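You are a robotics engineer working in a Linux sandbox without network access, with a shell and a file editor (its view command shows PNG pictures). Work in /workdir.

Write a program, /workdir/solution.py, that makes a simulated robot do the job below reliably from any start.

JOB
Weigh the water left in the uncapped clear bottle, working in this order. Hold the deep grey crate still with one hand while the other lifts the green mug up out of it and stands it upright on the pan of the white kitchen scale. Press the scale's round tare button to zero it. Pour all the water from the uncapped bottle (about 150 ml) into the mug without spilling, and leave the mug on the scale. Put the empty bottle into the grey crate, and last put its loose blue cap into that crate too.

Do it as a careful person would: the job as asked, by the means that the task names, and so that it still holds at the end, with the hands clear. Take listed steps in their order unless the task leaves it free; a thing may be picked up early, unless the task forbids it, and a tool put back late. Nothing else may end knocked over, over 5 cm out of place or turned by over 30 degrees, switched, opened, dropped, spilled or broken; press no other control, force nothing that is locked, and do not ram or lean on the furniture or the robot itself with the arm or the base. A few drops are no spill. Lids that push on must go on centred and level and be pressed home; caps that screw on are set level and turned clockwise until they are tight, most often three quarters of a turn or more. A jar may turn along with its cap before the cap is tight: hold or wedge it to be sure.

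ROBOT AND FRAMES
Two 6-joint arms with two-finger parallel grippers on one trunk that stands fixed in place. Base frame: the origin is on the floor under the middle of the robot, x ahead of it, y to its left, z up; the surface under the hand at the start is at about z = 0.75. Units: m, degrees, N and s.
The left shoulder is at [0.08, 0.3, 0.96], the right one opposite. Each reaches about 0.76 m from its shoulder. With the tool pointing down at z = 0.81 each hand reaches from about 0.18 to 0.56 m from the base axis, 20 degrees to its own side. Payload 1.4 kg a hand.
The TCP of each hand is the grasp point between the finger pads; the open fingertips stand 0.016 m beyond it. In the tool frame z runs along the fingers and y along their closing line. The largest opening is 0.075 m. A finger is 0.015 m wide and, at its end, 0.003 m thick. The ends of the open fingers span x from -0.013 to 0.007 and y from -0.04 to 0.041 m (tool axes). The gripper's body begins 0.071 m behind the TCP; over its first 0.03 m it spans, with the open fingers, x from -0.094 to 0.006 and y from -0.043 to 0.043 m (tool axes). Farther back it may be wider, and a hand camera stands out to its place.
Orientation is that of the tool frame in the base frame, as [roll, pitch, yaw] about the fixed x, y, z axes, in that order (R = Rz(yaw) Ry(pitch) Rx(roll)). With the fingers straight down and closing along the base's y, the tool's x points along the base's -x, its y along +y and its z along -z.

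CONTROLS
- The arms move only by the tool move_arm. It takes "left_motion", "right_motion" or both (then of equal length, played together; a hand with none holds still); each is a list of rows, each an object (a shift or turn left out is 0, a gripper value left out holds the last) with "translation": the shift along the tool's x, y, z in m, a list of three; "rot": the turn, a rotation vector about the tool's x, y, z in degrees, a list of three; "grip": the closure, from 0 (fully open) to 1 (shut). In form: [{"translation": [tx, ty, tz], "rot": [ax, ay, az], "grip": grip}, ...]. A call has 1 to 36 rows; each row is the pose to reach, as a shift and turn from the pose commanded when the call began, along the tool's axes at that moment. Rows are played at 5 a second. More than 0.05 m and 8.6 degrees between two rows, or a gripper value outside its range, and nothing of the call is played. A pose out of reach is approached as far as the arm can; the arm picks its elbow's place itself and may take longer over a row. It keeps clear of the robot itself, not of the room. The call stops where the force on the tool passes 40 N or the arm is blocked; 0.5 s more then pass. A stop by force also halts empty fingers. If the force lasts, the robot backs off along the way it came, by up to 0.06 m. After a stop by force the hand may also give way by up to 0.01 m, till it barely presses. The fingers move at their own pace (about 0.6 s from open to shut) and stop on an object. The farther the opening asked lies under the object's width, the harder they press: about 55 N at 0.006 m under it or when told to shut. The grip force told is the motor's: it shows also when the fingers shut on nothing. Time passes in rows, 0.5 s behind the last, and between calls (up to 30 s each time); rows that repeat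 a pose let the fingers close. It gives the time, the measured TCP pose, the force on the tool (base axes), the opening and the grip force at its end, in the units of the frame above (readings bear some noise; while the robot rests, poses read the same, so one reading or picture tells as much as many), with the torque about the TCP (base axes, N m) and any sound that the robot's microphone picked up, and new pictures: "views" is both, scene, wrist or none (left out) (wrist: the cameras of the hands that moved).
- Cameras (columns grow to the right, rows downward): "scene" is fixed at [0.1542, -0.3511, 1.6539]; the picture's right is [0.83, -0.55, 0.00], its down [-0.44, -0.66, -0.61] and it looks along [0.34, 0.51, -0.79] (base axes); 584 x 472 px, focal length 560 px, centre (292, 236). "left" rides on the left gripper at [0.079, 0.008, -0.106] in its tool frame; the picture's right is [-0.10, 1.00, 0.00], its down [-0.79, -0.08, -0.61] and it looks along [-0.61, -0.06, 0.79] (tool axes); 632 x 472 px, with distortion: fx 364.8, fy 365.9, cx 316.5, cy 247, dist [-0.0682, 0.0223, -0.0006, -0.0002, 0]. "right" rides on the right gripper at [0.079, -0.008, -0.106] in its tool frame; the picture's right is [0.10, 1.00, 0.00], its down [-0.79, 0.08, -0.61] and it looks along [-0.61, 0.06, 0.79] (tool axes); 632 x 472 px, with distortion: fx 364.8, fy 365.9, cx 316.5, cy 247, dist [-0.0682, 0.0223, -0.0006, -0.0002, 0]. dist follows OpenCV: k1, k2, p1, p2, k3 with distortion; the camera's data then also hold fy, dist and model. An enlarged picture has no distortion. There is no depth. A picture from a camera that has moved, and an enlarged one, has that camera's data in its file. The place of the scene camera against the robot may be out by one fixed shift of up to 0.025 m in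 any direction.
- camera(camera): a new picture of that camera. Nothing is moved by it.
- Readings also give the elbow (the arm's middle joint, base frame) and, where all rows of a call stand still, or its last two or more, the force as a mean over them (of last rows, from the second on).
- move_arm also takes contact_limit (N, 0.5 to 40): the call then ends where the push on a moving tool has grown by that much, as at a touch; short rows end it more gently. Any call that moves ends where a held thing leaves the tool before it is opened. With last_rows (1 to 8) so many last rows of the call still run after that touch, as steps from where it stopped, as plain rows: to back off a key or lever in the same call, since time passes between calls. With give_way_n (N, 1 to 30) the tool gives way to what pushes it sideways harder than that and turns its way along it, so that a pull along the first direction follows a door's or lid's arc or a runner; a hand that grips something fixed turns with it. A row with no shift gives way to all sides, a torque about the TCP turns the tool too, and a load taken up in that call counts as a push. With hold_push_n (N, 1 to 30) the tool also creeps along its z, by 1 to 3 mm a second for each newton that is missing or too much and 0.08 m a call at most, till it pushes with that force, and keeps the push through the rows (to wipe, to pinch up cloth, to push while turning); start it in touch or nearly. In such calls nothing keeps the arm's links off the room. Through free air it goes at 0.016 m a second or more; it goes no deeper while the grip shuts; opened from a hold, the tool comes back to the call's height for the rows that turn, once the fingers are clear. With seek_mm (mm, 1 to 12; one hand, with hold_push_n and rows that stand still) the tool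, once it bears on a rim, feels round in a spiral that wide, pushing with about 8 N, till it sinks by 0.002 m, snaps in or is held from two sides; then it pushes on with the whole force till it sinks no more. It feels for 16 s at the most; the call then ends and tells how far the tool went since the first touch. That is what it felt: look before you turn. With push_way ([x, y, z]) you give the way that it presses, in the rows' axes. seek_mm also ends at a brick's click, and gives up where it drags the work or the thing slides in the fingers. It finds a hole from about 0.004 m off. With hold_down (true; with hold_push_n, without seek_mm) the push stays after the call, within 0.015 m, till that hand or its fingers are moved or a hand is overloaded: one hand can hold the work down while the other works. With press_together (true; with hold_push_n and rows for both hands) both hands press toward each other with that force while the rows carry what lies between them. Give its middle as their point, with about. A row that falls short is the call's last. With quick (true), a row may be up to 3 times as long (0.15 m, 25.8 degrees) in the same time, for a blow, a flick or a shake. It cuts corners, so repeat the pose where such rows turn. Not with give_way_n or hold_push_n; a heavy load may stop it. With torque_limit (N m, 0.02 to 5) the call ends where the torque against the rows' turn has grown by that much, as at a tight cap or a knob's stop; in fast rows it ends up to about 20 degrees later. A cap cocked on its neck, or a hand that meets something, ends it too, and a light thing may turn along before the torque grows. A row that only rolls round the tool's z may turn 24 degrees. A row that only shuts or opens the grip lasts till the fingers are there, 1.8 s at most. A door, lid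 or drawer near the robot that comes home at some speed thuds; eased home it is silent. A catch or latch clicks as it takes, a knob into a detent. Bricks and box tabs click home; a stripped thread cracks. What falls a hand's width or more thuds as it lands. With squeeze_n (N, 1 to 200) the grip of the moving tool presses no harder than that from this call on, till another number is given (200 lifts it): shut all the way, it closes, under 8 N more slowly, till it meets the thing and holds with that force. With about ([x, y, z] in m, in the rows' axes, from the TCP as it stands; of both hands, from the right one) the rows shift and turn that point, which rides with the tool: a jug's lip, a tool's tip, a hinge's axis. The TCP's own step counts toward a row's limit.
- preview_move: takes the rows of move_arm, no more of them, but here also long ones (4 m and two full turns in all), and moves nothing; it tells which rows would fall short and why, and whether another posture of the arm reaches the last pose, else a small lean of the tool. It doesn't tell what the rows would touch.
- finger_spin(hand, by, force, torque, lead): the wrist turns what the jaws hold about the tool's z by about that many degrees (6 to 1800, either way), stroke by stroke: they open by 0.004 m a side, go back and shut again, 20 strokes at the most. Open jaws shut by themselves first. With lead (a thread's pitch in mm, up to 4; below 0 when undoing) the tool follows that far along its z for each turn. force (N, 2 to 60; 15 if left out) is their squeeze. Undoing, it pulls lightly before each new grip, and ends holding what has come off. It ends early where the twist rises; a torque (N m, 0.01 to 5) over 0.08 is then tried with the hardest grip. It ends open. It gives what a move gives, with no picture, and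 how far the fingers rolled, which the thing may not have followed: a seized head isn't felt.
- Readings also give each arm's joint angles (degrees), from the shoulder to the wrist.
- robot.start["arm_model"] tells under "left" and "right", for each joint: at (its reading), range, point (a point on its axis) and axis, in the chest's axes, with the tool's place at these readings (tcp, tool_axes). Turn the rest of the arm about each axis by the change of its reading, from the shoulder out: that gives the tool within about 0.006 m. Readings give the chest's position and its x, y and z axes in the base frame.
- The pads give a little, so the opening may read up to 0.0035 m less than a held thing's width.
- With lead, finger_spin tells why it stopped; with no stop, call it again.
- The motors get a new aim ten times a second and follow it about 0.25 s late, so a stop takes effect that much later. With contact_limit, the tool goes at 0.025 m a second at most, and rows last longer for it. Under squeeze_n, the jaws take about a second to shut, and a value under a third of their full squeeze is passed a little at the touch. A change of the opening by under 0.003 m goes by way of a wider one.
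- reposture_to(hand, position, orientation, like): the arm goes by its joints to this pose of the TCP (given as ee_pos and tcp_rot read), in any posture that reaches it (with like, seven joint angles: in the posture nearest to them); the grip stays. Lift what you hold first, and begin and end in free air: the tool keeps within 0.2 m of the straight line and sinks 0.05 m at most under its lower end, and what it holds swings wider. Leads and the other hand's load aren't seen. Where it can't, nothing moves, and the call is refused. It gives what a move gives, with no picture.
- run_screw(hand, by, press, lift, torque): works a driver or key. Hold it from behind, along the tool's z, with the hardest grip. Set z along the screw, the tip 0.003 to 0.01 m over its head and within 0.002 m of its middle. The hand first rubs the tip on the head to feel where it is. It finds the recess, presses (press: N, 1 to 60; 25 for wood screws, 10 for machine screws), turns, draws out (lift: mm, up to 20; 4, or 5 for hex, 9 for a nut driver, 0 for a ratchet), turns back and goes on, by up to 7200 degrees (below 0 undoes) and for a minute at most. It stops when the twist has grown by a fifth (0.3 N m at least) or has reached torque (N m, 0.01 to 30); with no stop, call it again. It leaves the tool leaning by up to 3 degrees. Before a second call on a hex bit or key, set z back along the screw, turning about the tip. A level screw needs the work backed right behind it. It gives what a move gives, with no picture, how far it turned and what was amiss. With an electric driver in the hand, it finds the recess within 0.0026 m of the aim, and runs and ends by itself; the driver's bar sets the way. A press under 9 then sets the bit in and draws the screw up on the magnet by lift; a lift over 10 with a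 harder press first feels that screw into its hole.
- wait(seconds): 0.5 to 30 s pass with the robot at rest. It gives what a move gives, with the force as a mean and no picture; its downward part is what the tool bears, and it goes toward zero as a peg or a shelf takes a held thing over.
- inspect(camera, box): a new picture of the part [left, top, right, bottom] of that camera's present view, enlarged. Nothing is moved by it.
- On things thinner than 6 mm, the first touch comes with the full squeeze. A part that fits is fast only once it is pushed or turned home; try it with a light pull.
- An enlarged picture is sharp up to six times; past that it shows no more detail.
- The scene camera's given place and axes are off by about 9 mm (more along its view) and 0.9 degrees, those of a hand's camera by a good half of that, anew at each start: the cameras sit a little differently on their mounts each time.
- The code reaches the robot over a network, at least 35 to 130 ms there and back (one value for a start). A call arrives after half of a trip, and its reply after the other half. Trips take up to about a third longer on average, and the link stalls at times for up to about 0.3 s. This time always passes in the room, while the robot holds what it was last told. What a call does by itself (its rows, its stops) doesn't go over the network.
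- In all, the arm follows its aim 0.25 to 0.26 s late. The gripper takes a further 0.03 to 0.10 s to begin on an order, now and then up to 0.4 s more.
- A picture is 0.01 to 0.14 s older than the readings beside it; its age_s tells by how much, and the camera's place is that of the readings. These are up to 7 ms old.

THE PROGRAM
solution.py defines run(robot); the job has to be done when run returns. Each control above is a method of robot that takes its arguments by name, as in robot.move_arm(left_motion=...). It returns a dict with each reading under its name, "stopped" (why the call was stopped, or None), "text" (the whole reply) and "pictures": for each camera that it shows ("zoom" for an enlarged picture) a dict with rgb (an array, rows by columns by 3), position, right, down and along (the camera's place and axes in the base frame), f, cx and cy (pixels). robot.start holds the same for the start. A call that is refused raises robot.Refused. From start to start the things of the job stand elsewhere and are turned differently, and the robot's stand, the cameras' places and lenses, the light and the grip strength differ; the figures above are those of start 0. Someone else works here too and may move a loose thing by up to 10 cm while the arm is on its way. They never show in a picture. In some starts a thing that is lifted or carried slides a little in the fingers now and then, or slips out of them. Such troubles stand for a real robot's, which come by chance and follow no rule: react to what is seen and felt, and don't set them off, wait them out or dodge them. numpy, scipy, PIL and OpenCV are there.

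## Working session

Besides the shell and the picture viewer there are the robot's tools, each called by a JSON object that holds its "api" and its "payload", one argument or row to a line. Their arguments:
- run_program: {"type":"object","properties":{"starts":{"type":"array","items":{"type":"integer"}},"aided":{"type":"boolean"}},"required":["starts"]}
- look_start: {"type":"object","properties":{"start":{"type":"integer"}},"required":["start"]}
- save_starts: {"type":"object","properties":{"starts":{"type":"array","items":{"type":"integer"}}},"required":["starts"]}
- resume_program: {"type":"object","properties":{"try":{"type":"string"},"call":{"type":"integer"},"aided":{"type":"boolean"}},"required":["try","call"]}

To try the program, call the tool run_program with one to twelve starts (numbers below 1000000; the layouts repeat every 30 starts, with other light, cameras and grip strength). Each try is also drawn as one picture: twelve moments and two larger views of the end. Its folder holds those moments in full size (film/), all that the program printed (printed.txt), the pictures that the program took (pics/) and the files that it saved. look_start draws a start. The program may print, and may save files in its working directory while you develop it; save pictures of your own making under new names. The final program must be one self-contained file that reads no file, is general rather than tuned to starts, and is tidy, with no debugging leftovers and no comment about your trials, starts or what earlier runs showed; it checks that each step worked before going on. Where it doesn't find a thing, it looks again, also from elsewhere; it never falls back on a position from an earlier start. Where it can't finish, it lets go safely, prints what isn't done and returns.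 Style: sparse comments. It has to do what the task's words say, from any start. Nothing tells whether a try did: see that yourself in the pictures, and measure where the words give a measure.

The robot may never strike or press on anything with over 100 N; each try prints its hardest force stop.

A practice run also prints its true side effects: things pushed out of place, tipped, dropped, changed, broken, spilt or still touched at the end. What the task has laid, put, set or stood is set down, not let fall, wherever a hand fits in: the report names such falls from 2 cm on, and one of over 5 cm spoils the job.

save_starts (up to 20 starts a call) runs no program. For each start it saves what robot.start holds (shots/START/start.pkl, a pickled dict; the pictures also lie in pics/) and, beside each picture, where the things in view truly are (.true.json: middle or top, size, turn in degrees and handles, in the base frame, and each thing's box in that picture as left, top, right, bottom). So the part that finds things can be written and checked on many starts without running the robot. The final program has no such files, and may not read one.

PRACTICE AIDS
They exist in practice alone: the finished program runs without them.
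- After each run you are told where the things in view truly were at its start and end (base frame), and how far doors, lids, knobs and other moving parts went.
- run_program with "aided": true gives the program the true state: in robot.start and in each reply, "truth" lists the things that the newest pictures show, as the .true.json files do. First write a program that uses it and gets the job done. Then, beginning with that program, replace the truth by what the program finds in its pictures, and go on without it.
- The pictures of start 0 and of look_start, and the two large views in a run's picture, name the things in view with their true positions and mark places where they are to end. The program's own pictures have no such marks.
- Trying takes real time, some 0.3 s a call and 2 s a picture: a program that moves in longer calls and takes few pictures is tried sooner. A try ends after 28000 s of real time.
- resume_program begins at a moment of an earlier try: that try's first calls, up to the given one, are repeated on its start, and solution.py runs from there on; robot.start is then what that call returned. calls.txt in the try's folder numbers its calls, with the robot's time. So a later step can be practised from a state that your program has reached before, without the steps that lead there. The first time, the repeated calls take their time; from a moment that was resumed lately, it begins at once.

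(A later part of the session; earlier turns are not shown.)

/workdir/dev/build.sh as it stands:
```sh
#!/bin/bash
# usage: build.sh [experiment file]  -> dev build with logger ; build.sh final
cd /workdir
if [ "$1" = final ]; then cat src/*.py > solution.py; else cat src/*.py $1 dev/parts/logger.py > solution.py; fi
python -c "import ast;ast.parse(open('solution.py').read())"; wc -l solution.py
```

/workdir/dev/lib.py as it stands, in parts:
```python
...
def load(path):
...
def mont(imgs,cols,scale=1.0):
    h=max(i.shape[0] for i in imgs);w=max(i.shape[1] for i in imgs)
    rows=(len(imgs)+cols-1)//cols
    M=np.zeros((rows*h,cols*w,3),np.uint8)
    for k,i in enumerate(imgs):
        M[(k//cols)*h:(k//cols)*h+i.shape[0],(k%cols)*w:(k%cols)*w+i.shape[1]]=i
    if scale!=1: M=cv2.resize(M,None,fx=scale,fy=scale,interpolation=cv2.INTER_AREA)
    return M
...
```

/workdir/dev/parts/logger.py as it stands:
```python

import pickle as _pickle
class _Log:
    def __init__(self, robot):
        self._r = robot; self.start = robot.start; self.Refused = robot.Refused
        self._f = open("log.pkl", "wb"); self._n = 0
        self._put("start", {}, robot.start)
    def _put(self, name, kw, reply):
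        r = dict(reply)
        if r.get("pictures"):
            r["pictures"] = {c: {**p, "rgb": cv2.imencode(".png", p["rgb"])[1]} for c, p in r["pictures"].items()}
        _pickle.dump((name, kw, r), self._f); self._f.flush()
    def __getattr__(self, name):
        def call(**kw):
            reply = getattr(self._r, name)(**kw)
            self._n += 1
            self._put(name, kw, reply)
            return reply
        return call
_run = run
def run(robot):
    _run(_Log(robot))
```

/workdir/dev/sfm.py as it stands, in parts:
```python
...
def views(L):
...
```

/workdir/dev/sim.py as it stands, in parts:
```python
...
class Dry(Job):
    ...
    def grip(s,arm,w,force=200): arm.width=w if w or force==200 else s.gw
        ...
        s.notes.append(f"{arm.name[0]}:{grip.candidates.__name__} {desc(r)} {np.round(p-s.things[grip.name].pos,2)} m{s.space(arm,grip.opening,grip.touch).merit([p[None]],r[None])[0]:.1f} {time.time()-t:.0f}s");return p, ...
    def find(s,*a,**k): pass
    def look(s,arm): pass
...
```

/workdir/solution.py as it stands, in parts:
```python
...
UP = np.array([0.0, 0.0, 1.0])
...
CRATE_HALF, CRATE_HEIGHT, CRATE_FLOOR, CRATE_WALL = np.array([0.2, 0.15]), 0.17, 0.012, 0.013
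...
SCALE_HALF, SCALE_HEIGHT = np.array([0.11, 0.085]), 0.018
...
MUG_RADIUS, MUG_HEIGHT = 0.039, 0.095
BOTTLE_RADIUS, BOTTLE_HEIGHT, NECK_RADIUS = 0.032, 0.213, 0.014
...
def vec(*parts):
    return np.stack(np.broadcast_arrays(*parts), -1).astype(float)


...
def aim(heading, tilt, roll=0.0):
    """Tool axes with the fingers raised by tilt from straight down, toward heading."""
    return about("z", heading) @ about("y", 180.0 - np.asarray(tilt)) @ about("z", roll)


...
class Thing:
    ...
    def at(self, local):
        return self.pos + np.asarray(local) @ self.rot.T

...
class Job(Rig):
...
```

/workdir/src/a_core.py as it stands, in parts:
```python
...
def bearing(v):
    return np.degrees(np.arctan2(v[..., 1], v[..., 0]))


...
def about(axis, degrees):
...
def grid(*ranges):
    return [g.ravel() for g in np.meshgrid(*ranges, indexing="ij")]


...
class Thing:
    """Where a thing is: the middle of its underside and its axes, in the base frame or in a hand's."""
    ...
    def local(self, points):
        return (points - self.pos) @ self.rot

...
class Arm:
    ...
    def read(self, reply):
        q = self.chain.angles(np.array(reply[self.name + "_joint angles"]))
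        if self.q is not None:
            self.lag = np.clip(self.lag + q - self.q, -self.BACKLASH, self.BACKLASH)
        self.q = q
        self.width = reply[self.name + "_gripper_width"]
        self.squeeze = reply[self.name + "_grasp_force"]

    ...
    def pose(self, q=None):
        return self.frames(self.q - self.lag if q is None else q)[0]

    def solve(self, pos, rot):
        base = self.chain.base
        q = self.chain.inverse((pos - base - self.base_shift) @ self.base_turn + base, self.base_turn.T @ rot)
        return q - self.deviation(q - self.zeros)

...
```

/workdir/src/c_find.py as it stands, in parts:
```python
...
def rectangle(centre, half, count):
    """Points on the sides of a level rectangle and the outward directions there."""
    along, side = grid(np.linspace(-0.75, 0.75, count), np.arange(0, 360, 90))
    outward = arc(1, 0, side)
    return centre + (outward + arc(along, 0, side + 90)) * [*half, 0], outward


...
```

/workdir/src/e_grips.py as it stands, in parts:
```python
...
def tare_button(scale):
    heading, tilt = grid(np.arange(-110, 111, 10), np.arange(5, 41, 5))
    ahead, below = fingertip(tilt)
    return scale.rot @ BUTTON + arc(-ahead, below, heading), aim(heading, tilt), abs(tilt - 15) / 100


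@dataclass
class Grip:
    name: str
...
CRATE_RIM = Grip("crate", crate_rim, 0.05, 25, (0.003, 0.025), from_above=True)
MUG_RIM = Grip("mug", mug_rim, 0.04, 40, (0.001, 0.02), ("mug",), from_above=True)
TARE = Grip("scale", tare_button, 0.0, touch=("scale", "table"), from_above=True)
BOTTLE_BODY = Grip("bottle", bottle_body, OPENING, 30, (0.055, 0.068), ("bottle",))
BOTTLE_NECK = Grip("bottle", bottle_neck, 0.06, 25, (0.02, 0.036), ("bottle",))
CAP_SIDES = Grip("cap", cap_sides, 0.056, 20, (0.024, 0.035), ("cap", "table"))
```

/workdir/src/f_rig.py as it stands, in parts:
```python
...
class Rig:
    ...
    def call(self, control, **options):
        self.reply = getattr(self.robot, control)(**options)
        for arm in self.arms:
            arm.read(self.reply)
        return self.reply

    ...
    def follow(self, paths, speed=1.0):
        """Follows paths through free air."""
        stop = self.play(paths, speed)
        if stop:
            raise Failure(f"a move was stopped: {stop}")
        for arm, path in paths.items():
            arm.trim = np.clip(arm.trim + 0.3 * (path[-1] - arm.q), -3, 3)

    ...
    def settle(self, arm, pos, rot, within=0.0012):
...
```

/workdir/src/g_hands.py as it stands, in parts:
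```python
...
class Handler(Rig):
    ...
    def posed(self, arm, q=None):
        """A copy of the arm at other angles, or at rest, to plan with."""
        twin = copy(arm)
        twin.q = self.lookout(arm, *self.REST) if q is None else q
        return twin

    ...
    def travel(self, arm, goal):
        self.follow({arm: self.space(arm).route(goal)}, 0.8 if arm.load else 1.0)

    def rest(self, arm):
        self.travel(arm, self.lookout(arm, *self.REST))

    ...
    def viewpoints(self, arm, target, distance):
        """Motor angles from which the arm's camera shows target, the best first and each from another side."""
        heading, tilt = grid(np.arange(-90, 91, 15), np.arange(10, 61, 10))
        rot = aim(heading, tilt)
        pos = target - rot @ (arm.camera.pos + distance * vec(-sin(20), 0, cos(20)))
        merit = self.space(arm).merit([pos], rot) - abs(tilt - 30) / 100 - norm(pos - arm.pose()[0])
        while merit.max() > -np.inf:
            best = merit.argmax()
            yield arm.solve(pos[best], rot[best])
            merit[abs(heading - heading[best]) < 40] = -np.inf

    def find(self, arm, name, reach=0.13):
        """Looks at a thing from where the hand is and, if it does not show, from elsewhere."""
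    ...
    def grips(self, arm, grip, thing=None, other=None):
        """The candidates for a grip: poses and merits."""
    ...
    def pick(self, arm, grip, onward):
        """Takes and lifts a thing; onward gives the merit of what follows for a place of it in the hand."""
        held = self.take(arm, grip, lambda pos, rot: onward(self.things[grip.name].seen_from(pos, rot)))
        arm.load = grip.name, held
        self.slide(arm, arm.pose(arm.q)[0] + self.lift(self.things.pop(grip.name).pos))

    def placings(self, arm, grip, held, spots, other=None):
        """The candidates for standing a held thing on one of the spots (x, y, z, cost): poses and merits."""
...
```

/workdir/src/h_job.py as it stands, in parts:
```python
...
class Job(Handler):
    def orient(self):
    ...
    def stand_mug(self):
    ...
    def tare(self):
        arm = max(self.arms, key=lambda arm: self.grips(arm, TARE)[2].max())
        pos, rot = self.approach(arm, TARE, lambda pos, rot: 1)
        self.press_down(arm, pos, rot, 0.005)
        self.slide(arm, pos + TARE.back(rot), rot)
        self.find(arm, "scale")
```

```bash
cd /workdir && cat >> dev/parts/logger.py <<'EOF'

_TRUTH = {}
_tf = None
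def _desc(rot):
    z = rot[:, 2]; return f"h{bearing(-rot[:,0]+z):.0f} t{np.degrees(np.arccos(-z[2])):.0f}"
def _note(self, *a):
    global _tf
    _tf = _tf or open("trace.txt", "w")
    print(self.robot._n, *a, file=_tf, flush=True)
def _true(name):
    t = _TRUTH.get({"crate": "spare crate", "scale": "kitchen scale", "mug": "mug", "bottle": "water bottle", "cap": "lid"}[name])
    if not t or "centre" not in t: return None
    p = vec(*t["centre"][:2], t["foot_top_z"][0])
    if name == "mug": p = p + arc(-0.019, 0, t["yaw"])
    return p
_put0 = _Log._put
def _put1(self, name, kw, reply):
    if reply.get("truth"):
        _TRUTH.clear(); _TRUTH.update({t["name"]: t for t in reply["truth"]})
    _put0(self, name, kw, reply)
_Log._put = _put1
def _wrap(name, show):
    f = getattr(Job, name, None)
    if f is None: return
    def g(self, *a, **k):
        try: r = f(self, *a, **k)
        except Failure as e:
            if not getattr(e, "noted", 0): _note(self, "FAILURE in", name, e); e.noted = 1
            raise
        s = show(self, r, *a, **k)
        if s: _note(self, name, s)
        return r
    setattr(Job, name, g)
def _mm(v): return np.round(np.asarray(v) * 1000).astype(int).tolist()
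_wrap("spot", lambda s, r, name, views, *a, **k: f"{name} {bool(r)} {_mm(s.things[name].pos)} s{s.things[name].score:.2f} n{len(views)}" + (f" err{_mm(s.things[name].pos - _true(name))}" if _true(name) is not None else ""))
_wrap("choose", lambda s, r, arm, grip, *a: f"{arm.name} {grip.candidates.__name__} {_desc(r[1])} {_mm(r[0] - s.things[grip.name].pos)}")
_wrap("take", lambda s, r, arm, *a: f"w{arm.width*1000:.1f} f{arm.squeeze}")
_wrap("press_down", lambda s, r, arm, pos, rot, *a: f"{_desc(rot)} off{_mm(arm.pose(arm.q)[0] - pos)} cmd{_mm(arm.pose(arm.command - arm.trim - arm.lead)[0] - pos)} F{s.reply[arm.name + '_ft_force']}")
_wrap("play", lambda s, r, *a, **k: r and f"STOP {r}")
for _n in ("travel", "find", "put", "pick", "pour", "tare"): _wrap(_n, lambda *a, **k: None)
EOF
cat > dev/parts/exp5.py <<'EOF'

def run(robot):
    j = Job(robot)
    j.orient()
    j.stand_mug()
    j.tare()
EOF
dev/build.sh dev/parts/exp5.py
```

```text
1126 solution.py
```

{"api": "run_program", "payload": {
  "starts": [0,6],
  "aided": true
}}

```text
start 0: the program crashed; ended at 72 s after 38 calls; force stops 0; side effects: none; picture: runs/007_start0/film.png
truly, at the start (base frame, m): spare crate middle [0.51, 0.28, 0.835], turned 0.0 degrees; mug middle [0.462, 0.25, 0.809], turned 180.0 degrees; kitchen scale pan top [0.498, -0.01, 0.768], turned -90.0 degrees; kitchen scale tare button middle [0.394, -0.065, 0.769], slid to -0.0 (shut 0.0, open 0.002); water bottle middle [0.4, -0.154, 0.856], turned 150.0 degrees; lid middle [0.61, -0.13, 0.756], turned -90.0 degrees; kitchen scale middle [0.48, -0.01, 0.759], turned -90.0 degrees
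truly, at the end (base frame, m): spare crate middle [0.51, 0.28, 0.835], turned 0.0 degrees; mug middle [0.462, 0.25, 0.809], turned 180.0 degrees; kitchen scale pan top [0.498, -0.01, 0.768], turned -90.0 degrees; kitchen scale tare button middle [0.394, -0.065, 0.769], slid to -0.0 (shut 0.0, open 0.002); water bottle middle [0.4, -0.154, 0.856], turned 150.0 degrees; spare crate top [0.51, 0.28, 0.762], turned 0.0 degrees; lid middle [0.61, -0.13, 0.756], turned -90.0 degrees; kitchen scale middle [0.48, -0.01, 0.759], turned -90.0 degrees
truly, parts that move: kitchen scale tare button slides from 0 (shut) to 2 (open) mm: -0 at the start, -0 to -0 on the way, -0 at the end
Traceback (most recent call last):
  File "solution.py", line 1086, in run
    _run(_Log(robot))
    ~~~~^^^^^^^^^^^^^
  File "solution.py", line 1063, in run
    j.stand_mug()
    ~~~~~~~~~~~^^
  File "solution.py", line 1039, in stand_mug
    self.take(right, CRATE_RIM, mug_merit)
    ~~~~~~~~~^^^^^^^^^^^^^^^^^^^^^^^^^^^^^
  File "solution.py", line 1112, in g
    try: r = f(self, *a, **k)
             ~^^^^^^^^^^^^^^^
  File "solution.py", line 954, in take
    pos, rot = self.approach(arm, grip, onward)
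               ~~~~~~~~~~~~~^^^^^^^^^^^^^^^^^^^
  File "solution.py", line 946, in approach
    self.find(arm, grip.name)
    ~~~~~~~~~^^^^^^^^^^^^^^^^
  File "solution.py", line 1112, in g
    try: r = f(self, *a, **k)
             ~^^^^^^^^^^^^^^^
  File "solution.py", line 914, in find
    raise Failure(f"the {name} is not to be seen")
<run_path>.Failure: the crate is not to be seen

start 6: the program crashed; ended at 77 s after 38 calls; force stops 0; side effects: none; picture: runs/007_start6/film.png
truly, at the start (base frame, m): spare crate middle [0.51, 0.18, 0.835], turned 0.0 degrees; mug middle [0.462, 0.15, 0.809], turned 180.0 degrees; kitchen scale pan top [0.498, -0.11, 0.768], turned -90.0 degrees; kitchen scale tare button middle [0.394, -0.165, 0.769], slid to -0.0 (shut 0.0, open 0.002); water bottle middle [0.472, -0.259, 0.856], turned 123.0 degrees; spare crate top [0.51, 0.18, 0.762], turned 0.0 degrees; lid middle [0.61, -0.23, 0.756], turned -90.0 degrees; kitchen scale middle [0.48, -0.11, 0.759], turned -90.0 degrees
truly, at the end (base frame, m): spare crate middle [0.51, 0.18, 0.835], turned 0.0 degrees; mug middle [0.462, 0.15, 0.809], turned 180.0 degrees; kitchen scale pan top [0.498, -0.11, 0.768], turned -90.0 degrees; kitchen scale tare button middle [0.394, -0.165, 0.769], slid to -0.0 (shut 0.0, open 0.002); water bottle middle [0.472, -0.259, 0.856], turned 123.0 degrees; spare crate top [0.51, 0.18, 0.762], turned 0.0 degrees; lid middle [0.61, -0.23, 0.756], turned -90.0 degrees; kitchen scale middle [0.48, -0.11, 0.759], turned -90.0 degrees
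truly, parts that move: kitchen scale tare button slides from 0 (shut) to 2 (open) mm: -0 at the start, -0 to -0 on the way, -0 at the end
Traceback (most recent call last):
  File "solution.py", line 1086, in run
    _run(_Log(robot))
    ~~~~^^^^^^^^^^^^^
  File "solution.py", line 1063, in run
    j.stand_mug()
    ~~~~~~~~~~~^^
  File "solution.py", line 1039, in stand_mug
    self.take(right, CRATE_RIM, mug_merit)
    ~~~~~~~~~^^^^^^^^^^^^^^^^^^^^^^^^^^^^^
  File "solution.py", line 1112, in g
    try: r = f(self, *a, **k)
             ~^^^^^^^^^^^^^^^
  File "solution.py", line 954, in take
    pos, rot = self.approach(arm, grip, onward)
               ~~~~~~~~~~~~~^^^^^^^^^^^^^^^^^^^
  File "solution.py", line 946, in approach
    self.find(arm, grip.name)
    ~~~~~~~~~^^^^^^^^^^^^^^^^
  File "solution.py", line 1112, in g
    try: r = f(self, *a, **k)
             ~^^^^^^^^^^^^^^^
  File "solution.py", line 914, in find
    raise Failure(f"the {name} is not to be seen")
<run_path>.Failure: the crate is not to be seen
```

```bash
cd /workdir && cat runs/007_start0/trace.txt; cat > dev/views.py <<'EOF'
# montage of the pictures of a run: views.py run first last [cols scale]
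from dev.lib import *
import sys
L=load(sys.argv[1]);a,b=int(sys.argv[2]),int(sys.argv[3]);I=[lab(p['rgb'],f"{i} {k.get('camera',c)}") for i,(n,k,r) in enumerate(L) if a<=i<=b for c,p in (r.get('pictures') or {}).items()]
cv2.imwrite('pics/m.png',mont(I,int(sys.argv[4]) if len(sys.argv)>4 else 3,float(sys.argv[5]) if len(sys.argv)>5 else .6));print(len(I))
EOF
python -m dev.views runs/007_start0 32 99
```

```text
31 spot crate True [510, 276, 750] s0.42 n10
31 spot scale True [480, -11, 750] s0.68 n20 err[0, -1, 0]
31 spot mug True [481, 249, 762] s0.62 n10 err[0, -1, 0]
31 spot bottle True [400, -154, 750] s0.64 n10 err[0, 0, 0]
31 spot cap True [609, -130, 750] s0.85 n10 err[-1, 0, 0]
32 choose right crate_rim h-0 t65 [-114, -143, 161]
34 spot crate False [510, 276, 750] s0.42 n1
36 spot crate False [510, 276, 750] s0.42 n2
38 spot crate False [510, 276, 750] s0.42 n3
38 FAILURE in find the crate is not to be seen
3
```

View /workdir/pics/m.png

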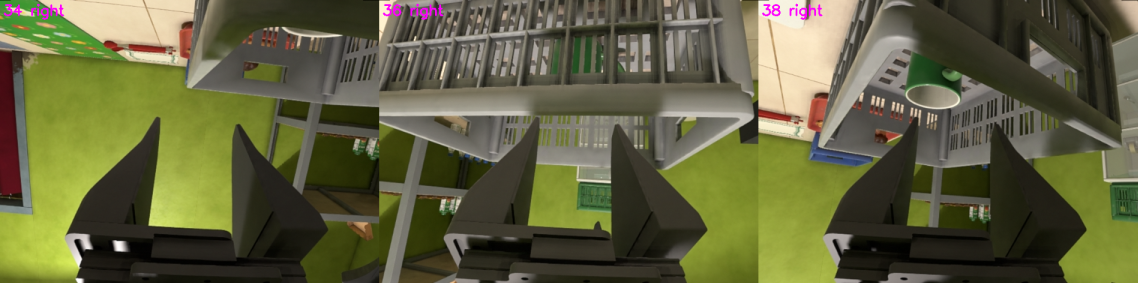

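```bash
cd /workdir && python - <<'EOF'
p='/workdir/src/g_hands.py'; s=open(p).read()
s=s.replace("np.arange(10, 61, 10))\n        rot = aim(heading, tilt)\n        pos = target","np.arange(0, 41, 10))\n        rot = aim(heading, tilt)\n        pos = target").replace("abs(tilt - 30) / 100","abs(tilt - 15) / 100")
s=s.replace("            self.find(arm, grip.name)\n            found","            self.find(self.left if grip is CRATE_RIM else arm, grip.name)\n            found")
open(p,'w').write(s)
EOF
dev/build.sh dev/parts/exp5.py; cat runs/007_start0/calls.txt | sed -n 28,34p | cut -c1-200
```

```text
1126 solution.py
28 46.9 s camera
29 50.9 s move_arm
30 50.9 s camera
31 51.0 s camera
32 57.8 s move_arm
33 61.6 s move_arm
34 61.6 s camera
```

{"api": "run_program", "payload": {
  "starts": [0],
  "aided": true
}}

```text
start 0: the program ran to its end; ended at 169 s after 96 calls; force stops 0; side effects: none; picture: runs/008_start0/film.png
truly, at the start (base frame, m): spare crate middle [0.51, 0.28, 0.835], turned 0.0 degrees; mug middle [0.462, 0.25, 0.809], turned 180.0 degrees; kitchen scale pan top [0.498, -0.01, 0.768], turned -90.0 degrees; kitchen scale tare button middle [0.394, -0.065, 0.769], slid to -0.0 (shut 0.0, open 0.002); water bottle middle [0.4, -0.154, 0.856], turned 150.0 degrees; lid middle [0.61, -0.13, 0.756], turned -90.0 degrees; kitchen scale middle [0.48, -0.01, 0.759], turned -90.0 degrees
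truly, at the end (base frame, m): spare crate middle [0.51, 0.28, 0.835], turned 0.0 degrees; mug middle [0.484, -0.015, 0.815], turned -163.0 degrees; kitchen scale pan top [0.498, -0.01, 0.768], turned -90.0 degrees; kitchen scale tare button middle [0.394, -0.065, 0.769], slid to -0.0 (shut 0.0, open 0.002); water bottle middle [0.4, -0.154, 0.856], turned 150.0 degrees; spare crate top [0.51, 0.28, 0.762], turned 0.0 degrees; lid middle [0.61, -0.13, 0.756], turned -90.0 degrees; kitchen scale middle [0.48, -0.01, 0.759], turned -90.0 degrees
truly, parts that move: kitchen scale tare button slides from 0 (shut) to 2 (open) mm: -0 at the start, -0 to 2 on the way, -0 at the end
```

```bash
cd /workdir && cat runs/008_start0/trace.txt; python -m dev.views runs/008_start0 32 199 3 0.7
```

```text
31 spot crate True [509, 277, 750] s0.43 n10
31 spot scale True [480, -9, 750] s0.72 n20 err[0, 1, 0]
31 spot mug True [480, 249, 762] s0.65 n10 err[-1, -1, 0]
31 spot bottle True [402, -154, 750] s0.65 n10 err[2, 0, 0]
31 spot cap True [610, -129, 750] s0.84 n10 err[0, 1, 0]
32 choose right crate_rim h0 t65 [-113, -144, 161]
34 spot crate False [509, 277, 750] s0.43 n1
36 spot crate True [509, 277, 750] s0.42 n2
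47 take w10.7 f26.2
48 choose left mug_rim h-30 t35 [18, 30, 83]
50 spot mug True [479, 250, 762] s0.50 n1 err[-2, 0, 0]
61 take w6.8 f46.3
72 press_down h-10 t35 off[2, 0, -1] cmd[0, 0, -6] F[0.7, 0.1, 1.0]
75 spot mug False [498, -9, 768] s0.50 n1 err[-5, 0, 0]
77 spot mug True [501, -11, 768] s0.48 n2 err[-1, -1, 0]
82 choose right tare_button h-30 t40 [-91, -52, 37]
84 spot scale True [481, -11, 750] s0.55 n1 err[1, -1, 0]
94 press_down h-30 t40 off[0, 0, -2] cmd[0, 0, -9] F[-2.7, -1.3, 5.4]
96 spot scale True [480, -11, 750] s0.53 n1 err[0, -1, 0]
7
```

View /workdir/runs/008_start0/film.png

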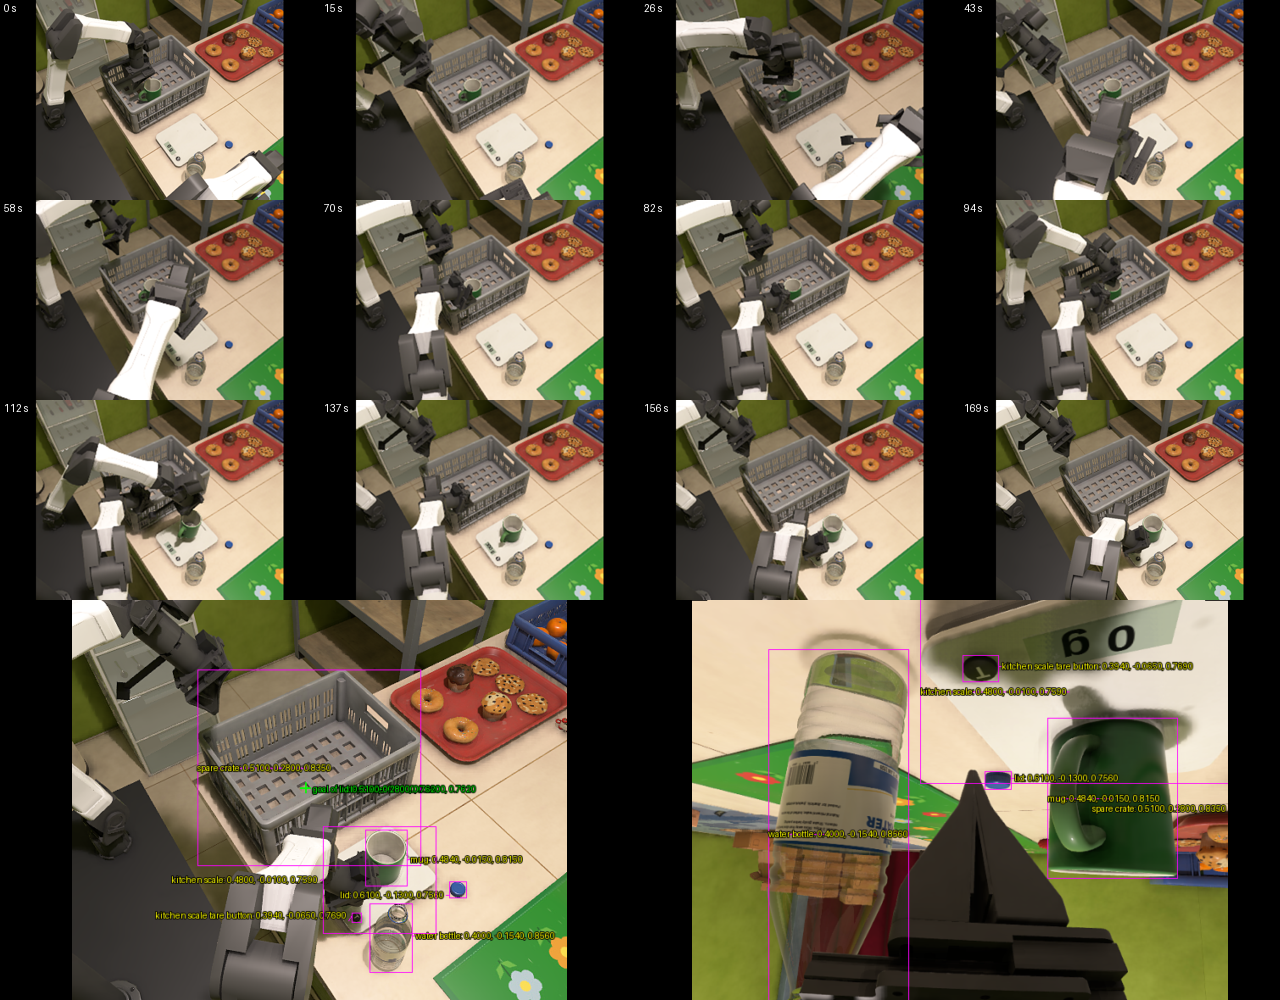

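View /workdir/pics/m.png

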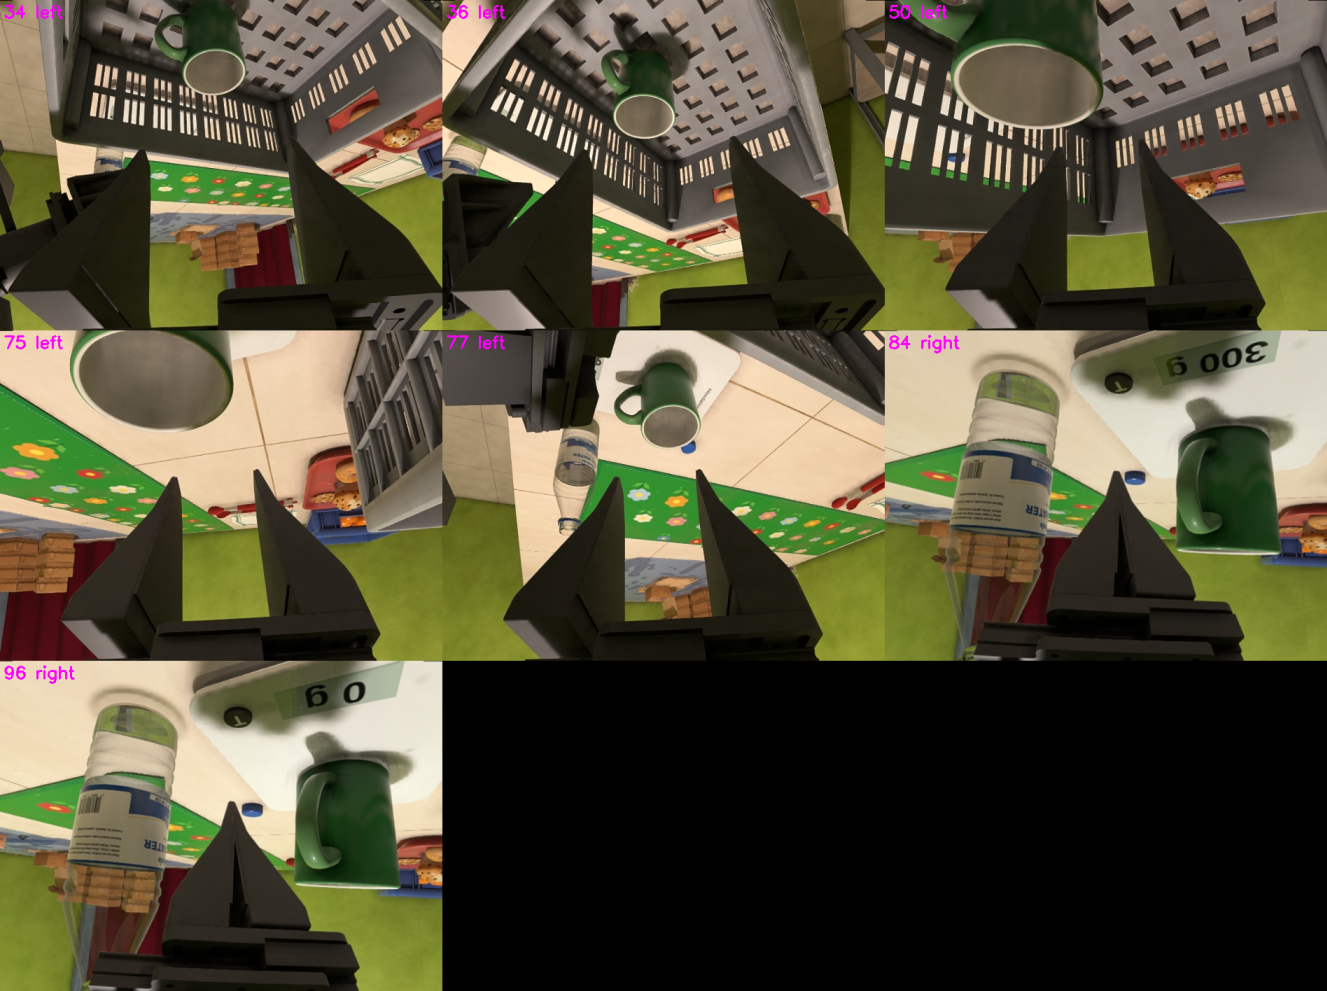

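```bash
cd /workdir && python - <<'EOF'
p='/workdir/src/e_grips.py'; s=open(p).read()
s=s.replace('("mug",), from_above=True)','("mug",))').replace('"table"), from_above=True)','"table"))')
s=s.replace('''@dataclass
class Grip:''','''def pouring(lip, heading, spin, tilts):
    """Poses of a bottle that is tipped toward heading with its lower lip over a point; the steeper, the lower."""
    rot = about("z", heading) @ about("y", tilts) @ about("z", spin)
    mouth = about("z", heading) @ about("y", tilts) @ [NECK_RADIUS, 0, BOTTLE_HEIGHT]
    height = np.interp(tilts, (40, 60, 72, 90, 130), (0.11, 0.055, 0.032, 0.018, 0.014))
    return lip + arc(-0.012, height, heading) - mouth, rot


@dataclass
class Grip:''')
open(p,'w').write(s)
EOF
cat >> src/h_job.py <<'EOF'

    def pour_merits(self, held, top=125):
        heading, spin = grid(np.arange(0, 360, 15), np.arange(0, 360, 15))
        pos, rot = pouring(self.things["mug"].at(UP * MUG_HEIGHT), heading, spin, np.linspace(40, top, 7)[:, None])
        rot = rot @ held.rot.T
        space = self.space(self.right, 2 * BOTTLE_RADIUS, load=("bottle", held))
        return heading, spin, space.merit(pos - rot @ held.pos, rot)

    def pour(self):
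        arm = self.right
        self.pick(arm, BOTTLE_BODY, lambda held: self.pour_merits(held)[2].max())
        held = arm.load[1]
        heading, spin, merit = self.pour_merits(held)
        best = merit.argmax()

        def path(first, last):
            pos, rot = pouring(self.things["mug"].at(UP * MUG_HEIGHT), heading[best], spin[best], np.linspace(first, last, 19))
            return arm.solve(pos - rot @ held.rot.T @ held.pos, rot @ held.rot.T)

        self.travel(arm, path(40, 60)[0])
        self.follow({arm: path(40, 60)}, 0.5)
        self.settle(arm, *arm.pose(path(40, 60)[-1]))
        for first in range(60, 125, 5):
            self.follow({arm: path(first, first + 5)}, 0.25)
            self.look(self.left)
        self.call("wait", seconds=3)
        self.look(self.left)
        self.follow({arm: path(125, 40)}, 0.6)

    def table_spots(self):
        """Places on the table round the scale that are no nearer to the table's edge than the crate is."""
        edge, outward = rectangle(np.zeros(3), SCALE_HALF, 5)
        return np.concatenate([self.things["scale"].at(edge + outward * gap) for gap in (0.04, 0.07)])

    def crate_spots(self, margin):
        x, y = grid(*[np.linspace(-1, 1, n) * (half - CRATE_WALL - margin) for half, n in zip(CRATE_HALF, (7, 6))])
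        return np.c_[self.things["crate"].at(vec(x, y, CRATE_FLOOR)), 0 * x]

    def stow_bottle(self):
        arm = self.right
        self.put(arm, BOTTLE_BODY, np.array([[*self.origin, 0]]))
        spots = self.crate_spots(BOTTLE_RADIUS + 0.02)
        self.pick(arm, BOTTLE_NECK, lambda held: self.placings(arm, BOTTLE_NECK, held, spots)[2].max())
        self.put(arm, BOTTLE_NECK, spots)

    def stow_cap(self):
        left, right = self.arms
        spots = self.table_spots()
        spots = spots[self.things["crate"].local(spots)[:, 0] > 0.02 - CRATE_HALF[0]]
        reach = [self.grips(left, CAP_SIDES, Thing(spot, np.eye(3)), self.posed(right))[2].max() for spot in spots]
        spots = np.c_[spots, 1 - np.array(reach)]
        self.pick(right, CAP_SIDES, lambda held: self.placings(right, CAP_SIDES, held, spots)[2].max())
        self.put(right, CAP_SIDES, spots)
        self.rest(right)
        spots = self.crate_spots(0.06)
        self.pick(left, CAP_SIDES, lambda held: self.placings(left, CAP_SIDES, held, spots)[2].max())
        self.put(left, CAP_SIDES, spots)
        self.rest(left)
EOF
python - <<'EOF'
p='/workdir/src/h_job.py'; s=open(p).read()
s=s.replace("        arm = self.right\n        self.pick(arm, BOTTLE_BODY","        arm = self.right\n        self.origin = self.things['bottle'].pos\n        self.pick(arm, BOTTLE_BODY")
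s=s.replace('''        self.find(arm, "scale")
''','''        self.find(arm, "scale")
        self.rest(arm)
''')
open(p,'w').write(s)
p='/workdir/dev/sim.py'; s=open(p).read()
s=s.replace("    def find(s,","    def call(s,*a,**k): pass\n    def pour_merits(s,*a):\n        r=super().pour_merits(*a)\n        if s.right.load: b=r[2].argmax();s.notes.append(f'pour h{r[0][b]} spin{r[1][b]} m{r[2][b]:.2f}')\n        return r\n    def find(s,")
open(p,'w').write(s)
EOF
time python -m dev.sim stand_mug,tare,pour,stow_bottle,stow_cap 0 6 8 10 17
```

```text
0 [0.51 0.28] 17s rows955 r:crate_rim h0 t65 [-0.11 -0.14  0.16] m0.7 1s | l:mug_rim h-30 t25 [0.02 0.03 0.08] m1.0 0s | put [0.48 0.01] h0 t25 c17 | l:tare_button h-10 t40 [-0.09 -0.05  0.04] m0.4 0s | r:bottle_body h60 t75 [0.  0.  0.1] m1.0 0s | pour h120 spin75 m0.52 | put [ 0.4  -0.15] h-30 t75 c27 | r:bottle_neck h10 t65 [-0.   -0.    0.21] m1.0 1s | put [0.38 0.2 ] h70 t65 c51 | r:cap_sides h70 t40 [-0.   -0.01  0.02] m0.7 0s | put [ 0.4  -0.16] h30 t40 c28 | l:cap_sides h-60 t25 [-0.    0.01  0.02] m1.0 3s | put [0.47 0.23] h-60 t25 c3
6 [0.51 0.18] 16s rows954 r:crate_rim h0 t65 [-0.11 -0.14  0.16] m0.7 2s | l:mug_rim h-40 t35 [0.02 0.03 0.08] m1.0 0s | put [ 0.48 -0.09] h0 t35 c5 | r:tare_button h40 t40 [-0.09 -0.06  0.04] m0.5 0s | r:bottle_body h40 t75 [0.  0.  0.1] m1.0 0s | pour h105 spin75 m0.52 | put [ 0.47 -0.26] h37 t75 c27 | r:bottle_neck h-20 t60 [-0.    0.    0.21] m1.0 0s | put [0.42 0.13] h70 t60 c27 | r:cap_sides h-20 t20 [-0.    0.    0.02] m0.8 1s | put [ 0.4  -0.26] h70 t20 c42 | l:cap_sides h-60 t45 [-0.01  0.01  0.02] m0.6 0s | put [0.55 0.2 ] h-20 t45 c3
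8 [0.466 0.229] 3s rows195 r:crate_rim h-1 t65 [-0.12 -0.14  0.16] m0.7 1s | l:mug_rim h-40 t30 [0.02 0.03 0.08] m1.0 0s | put [ 0.43 -0.06] h0 t30 c23 | FAIL the left hand has no way to take the scale
10 [0.56 0.28] 20s rows995 r:crate_rim h0 t70 [-0.11 -0.14  0.16] m0.4 1s | l:mug_rim h-30 t30 [0.02 0.03 0.08] m1.0 0s | put [0.53 0.01] h0 t30 c15 | r:tare_button h50 t40 [-0.09 -0.06  0.04] m0.6 0s | r:bottle_body h10 t75 [0.  0.  0.1] m1.0 1s | pour h105 spin120 m0.52 | put [ 0.49 -0.17] h-36 t75 c27 | r:bottle_neck h-10 t70 [-0.    0.    0.21] m1.0 0s | put [0.43 0.2 ] h70 t70 c46 | r:cap_sides h50 t40 [-0.01 -0.01  0.02] m0.4 0s | put [ 0.45 -0.16] h-60 t40 c28 | l:cap_sides h-60 t30 [-0.    0.01  0.02] m1.0 2s | put [0.52 0.36] h80 t30 c3
17 [0.56 0.18] 19s rows980 r:crate_rim h90 t55 [-0.19 -0.05  0.16] m0.7 2s | l:mug_rim h-40 t35 [0.02 0.03 0.08] m1.0 0s | EARLY | put [ 0.53 -0.09] h-20 t35 c17 | r:tare_button h-10 t25 [-0.09 -0.05  0.04] m0.4 0s | r:bottle_body h50 t75 [0.  0.  0.1] m1.0 0s | pour h105 spin210 m0.52 | put [ 0.43 -0.25] h-43 t75 c27 | r:bottle_neck h40 t55 [-0.   -0.    0.21] m1.0 1s | put [0.43 0.1 ] h50 t55 c51 | r:cap_sides h-20 t35 [-0.01  0.    0.02] m0.5 1s | put [ 0.45 -0.24] h80 t35 c27 | l:cap_sides h-60 t45 [-0.01  0.01  0.02] m0.1 0s | put [0.56 0.1 ] h-60 t45 c3
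real	1m16.090s
user	1m8.445s
sys	0m7.408s
```

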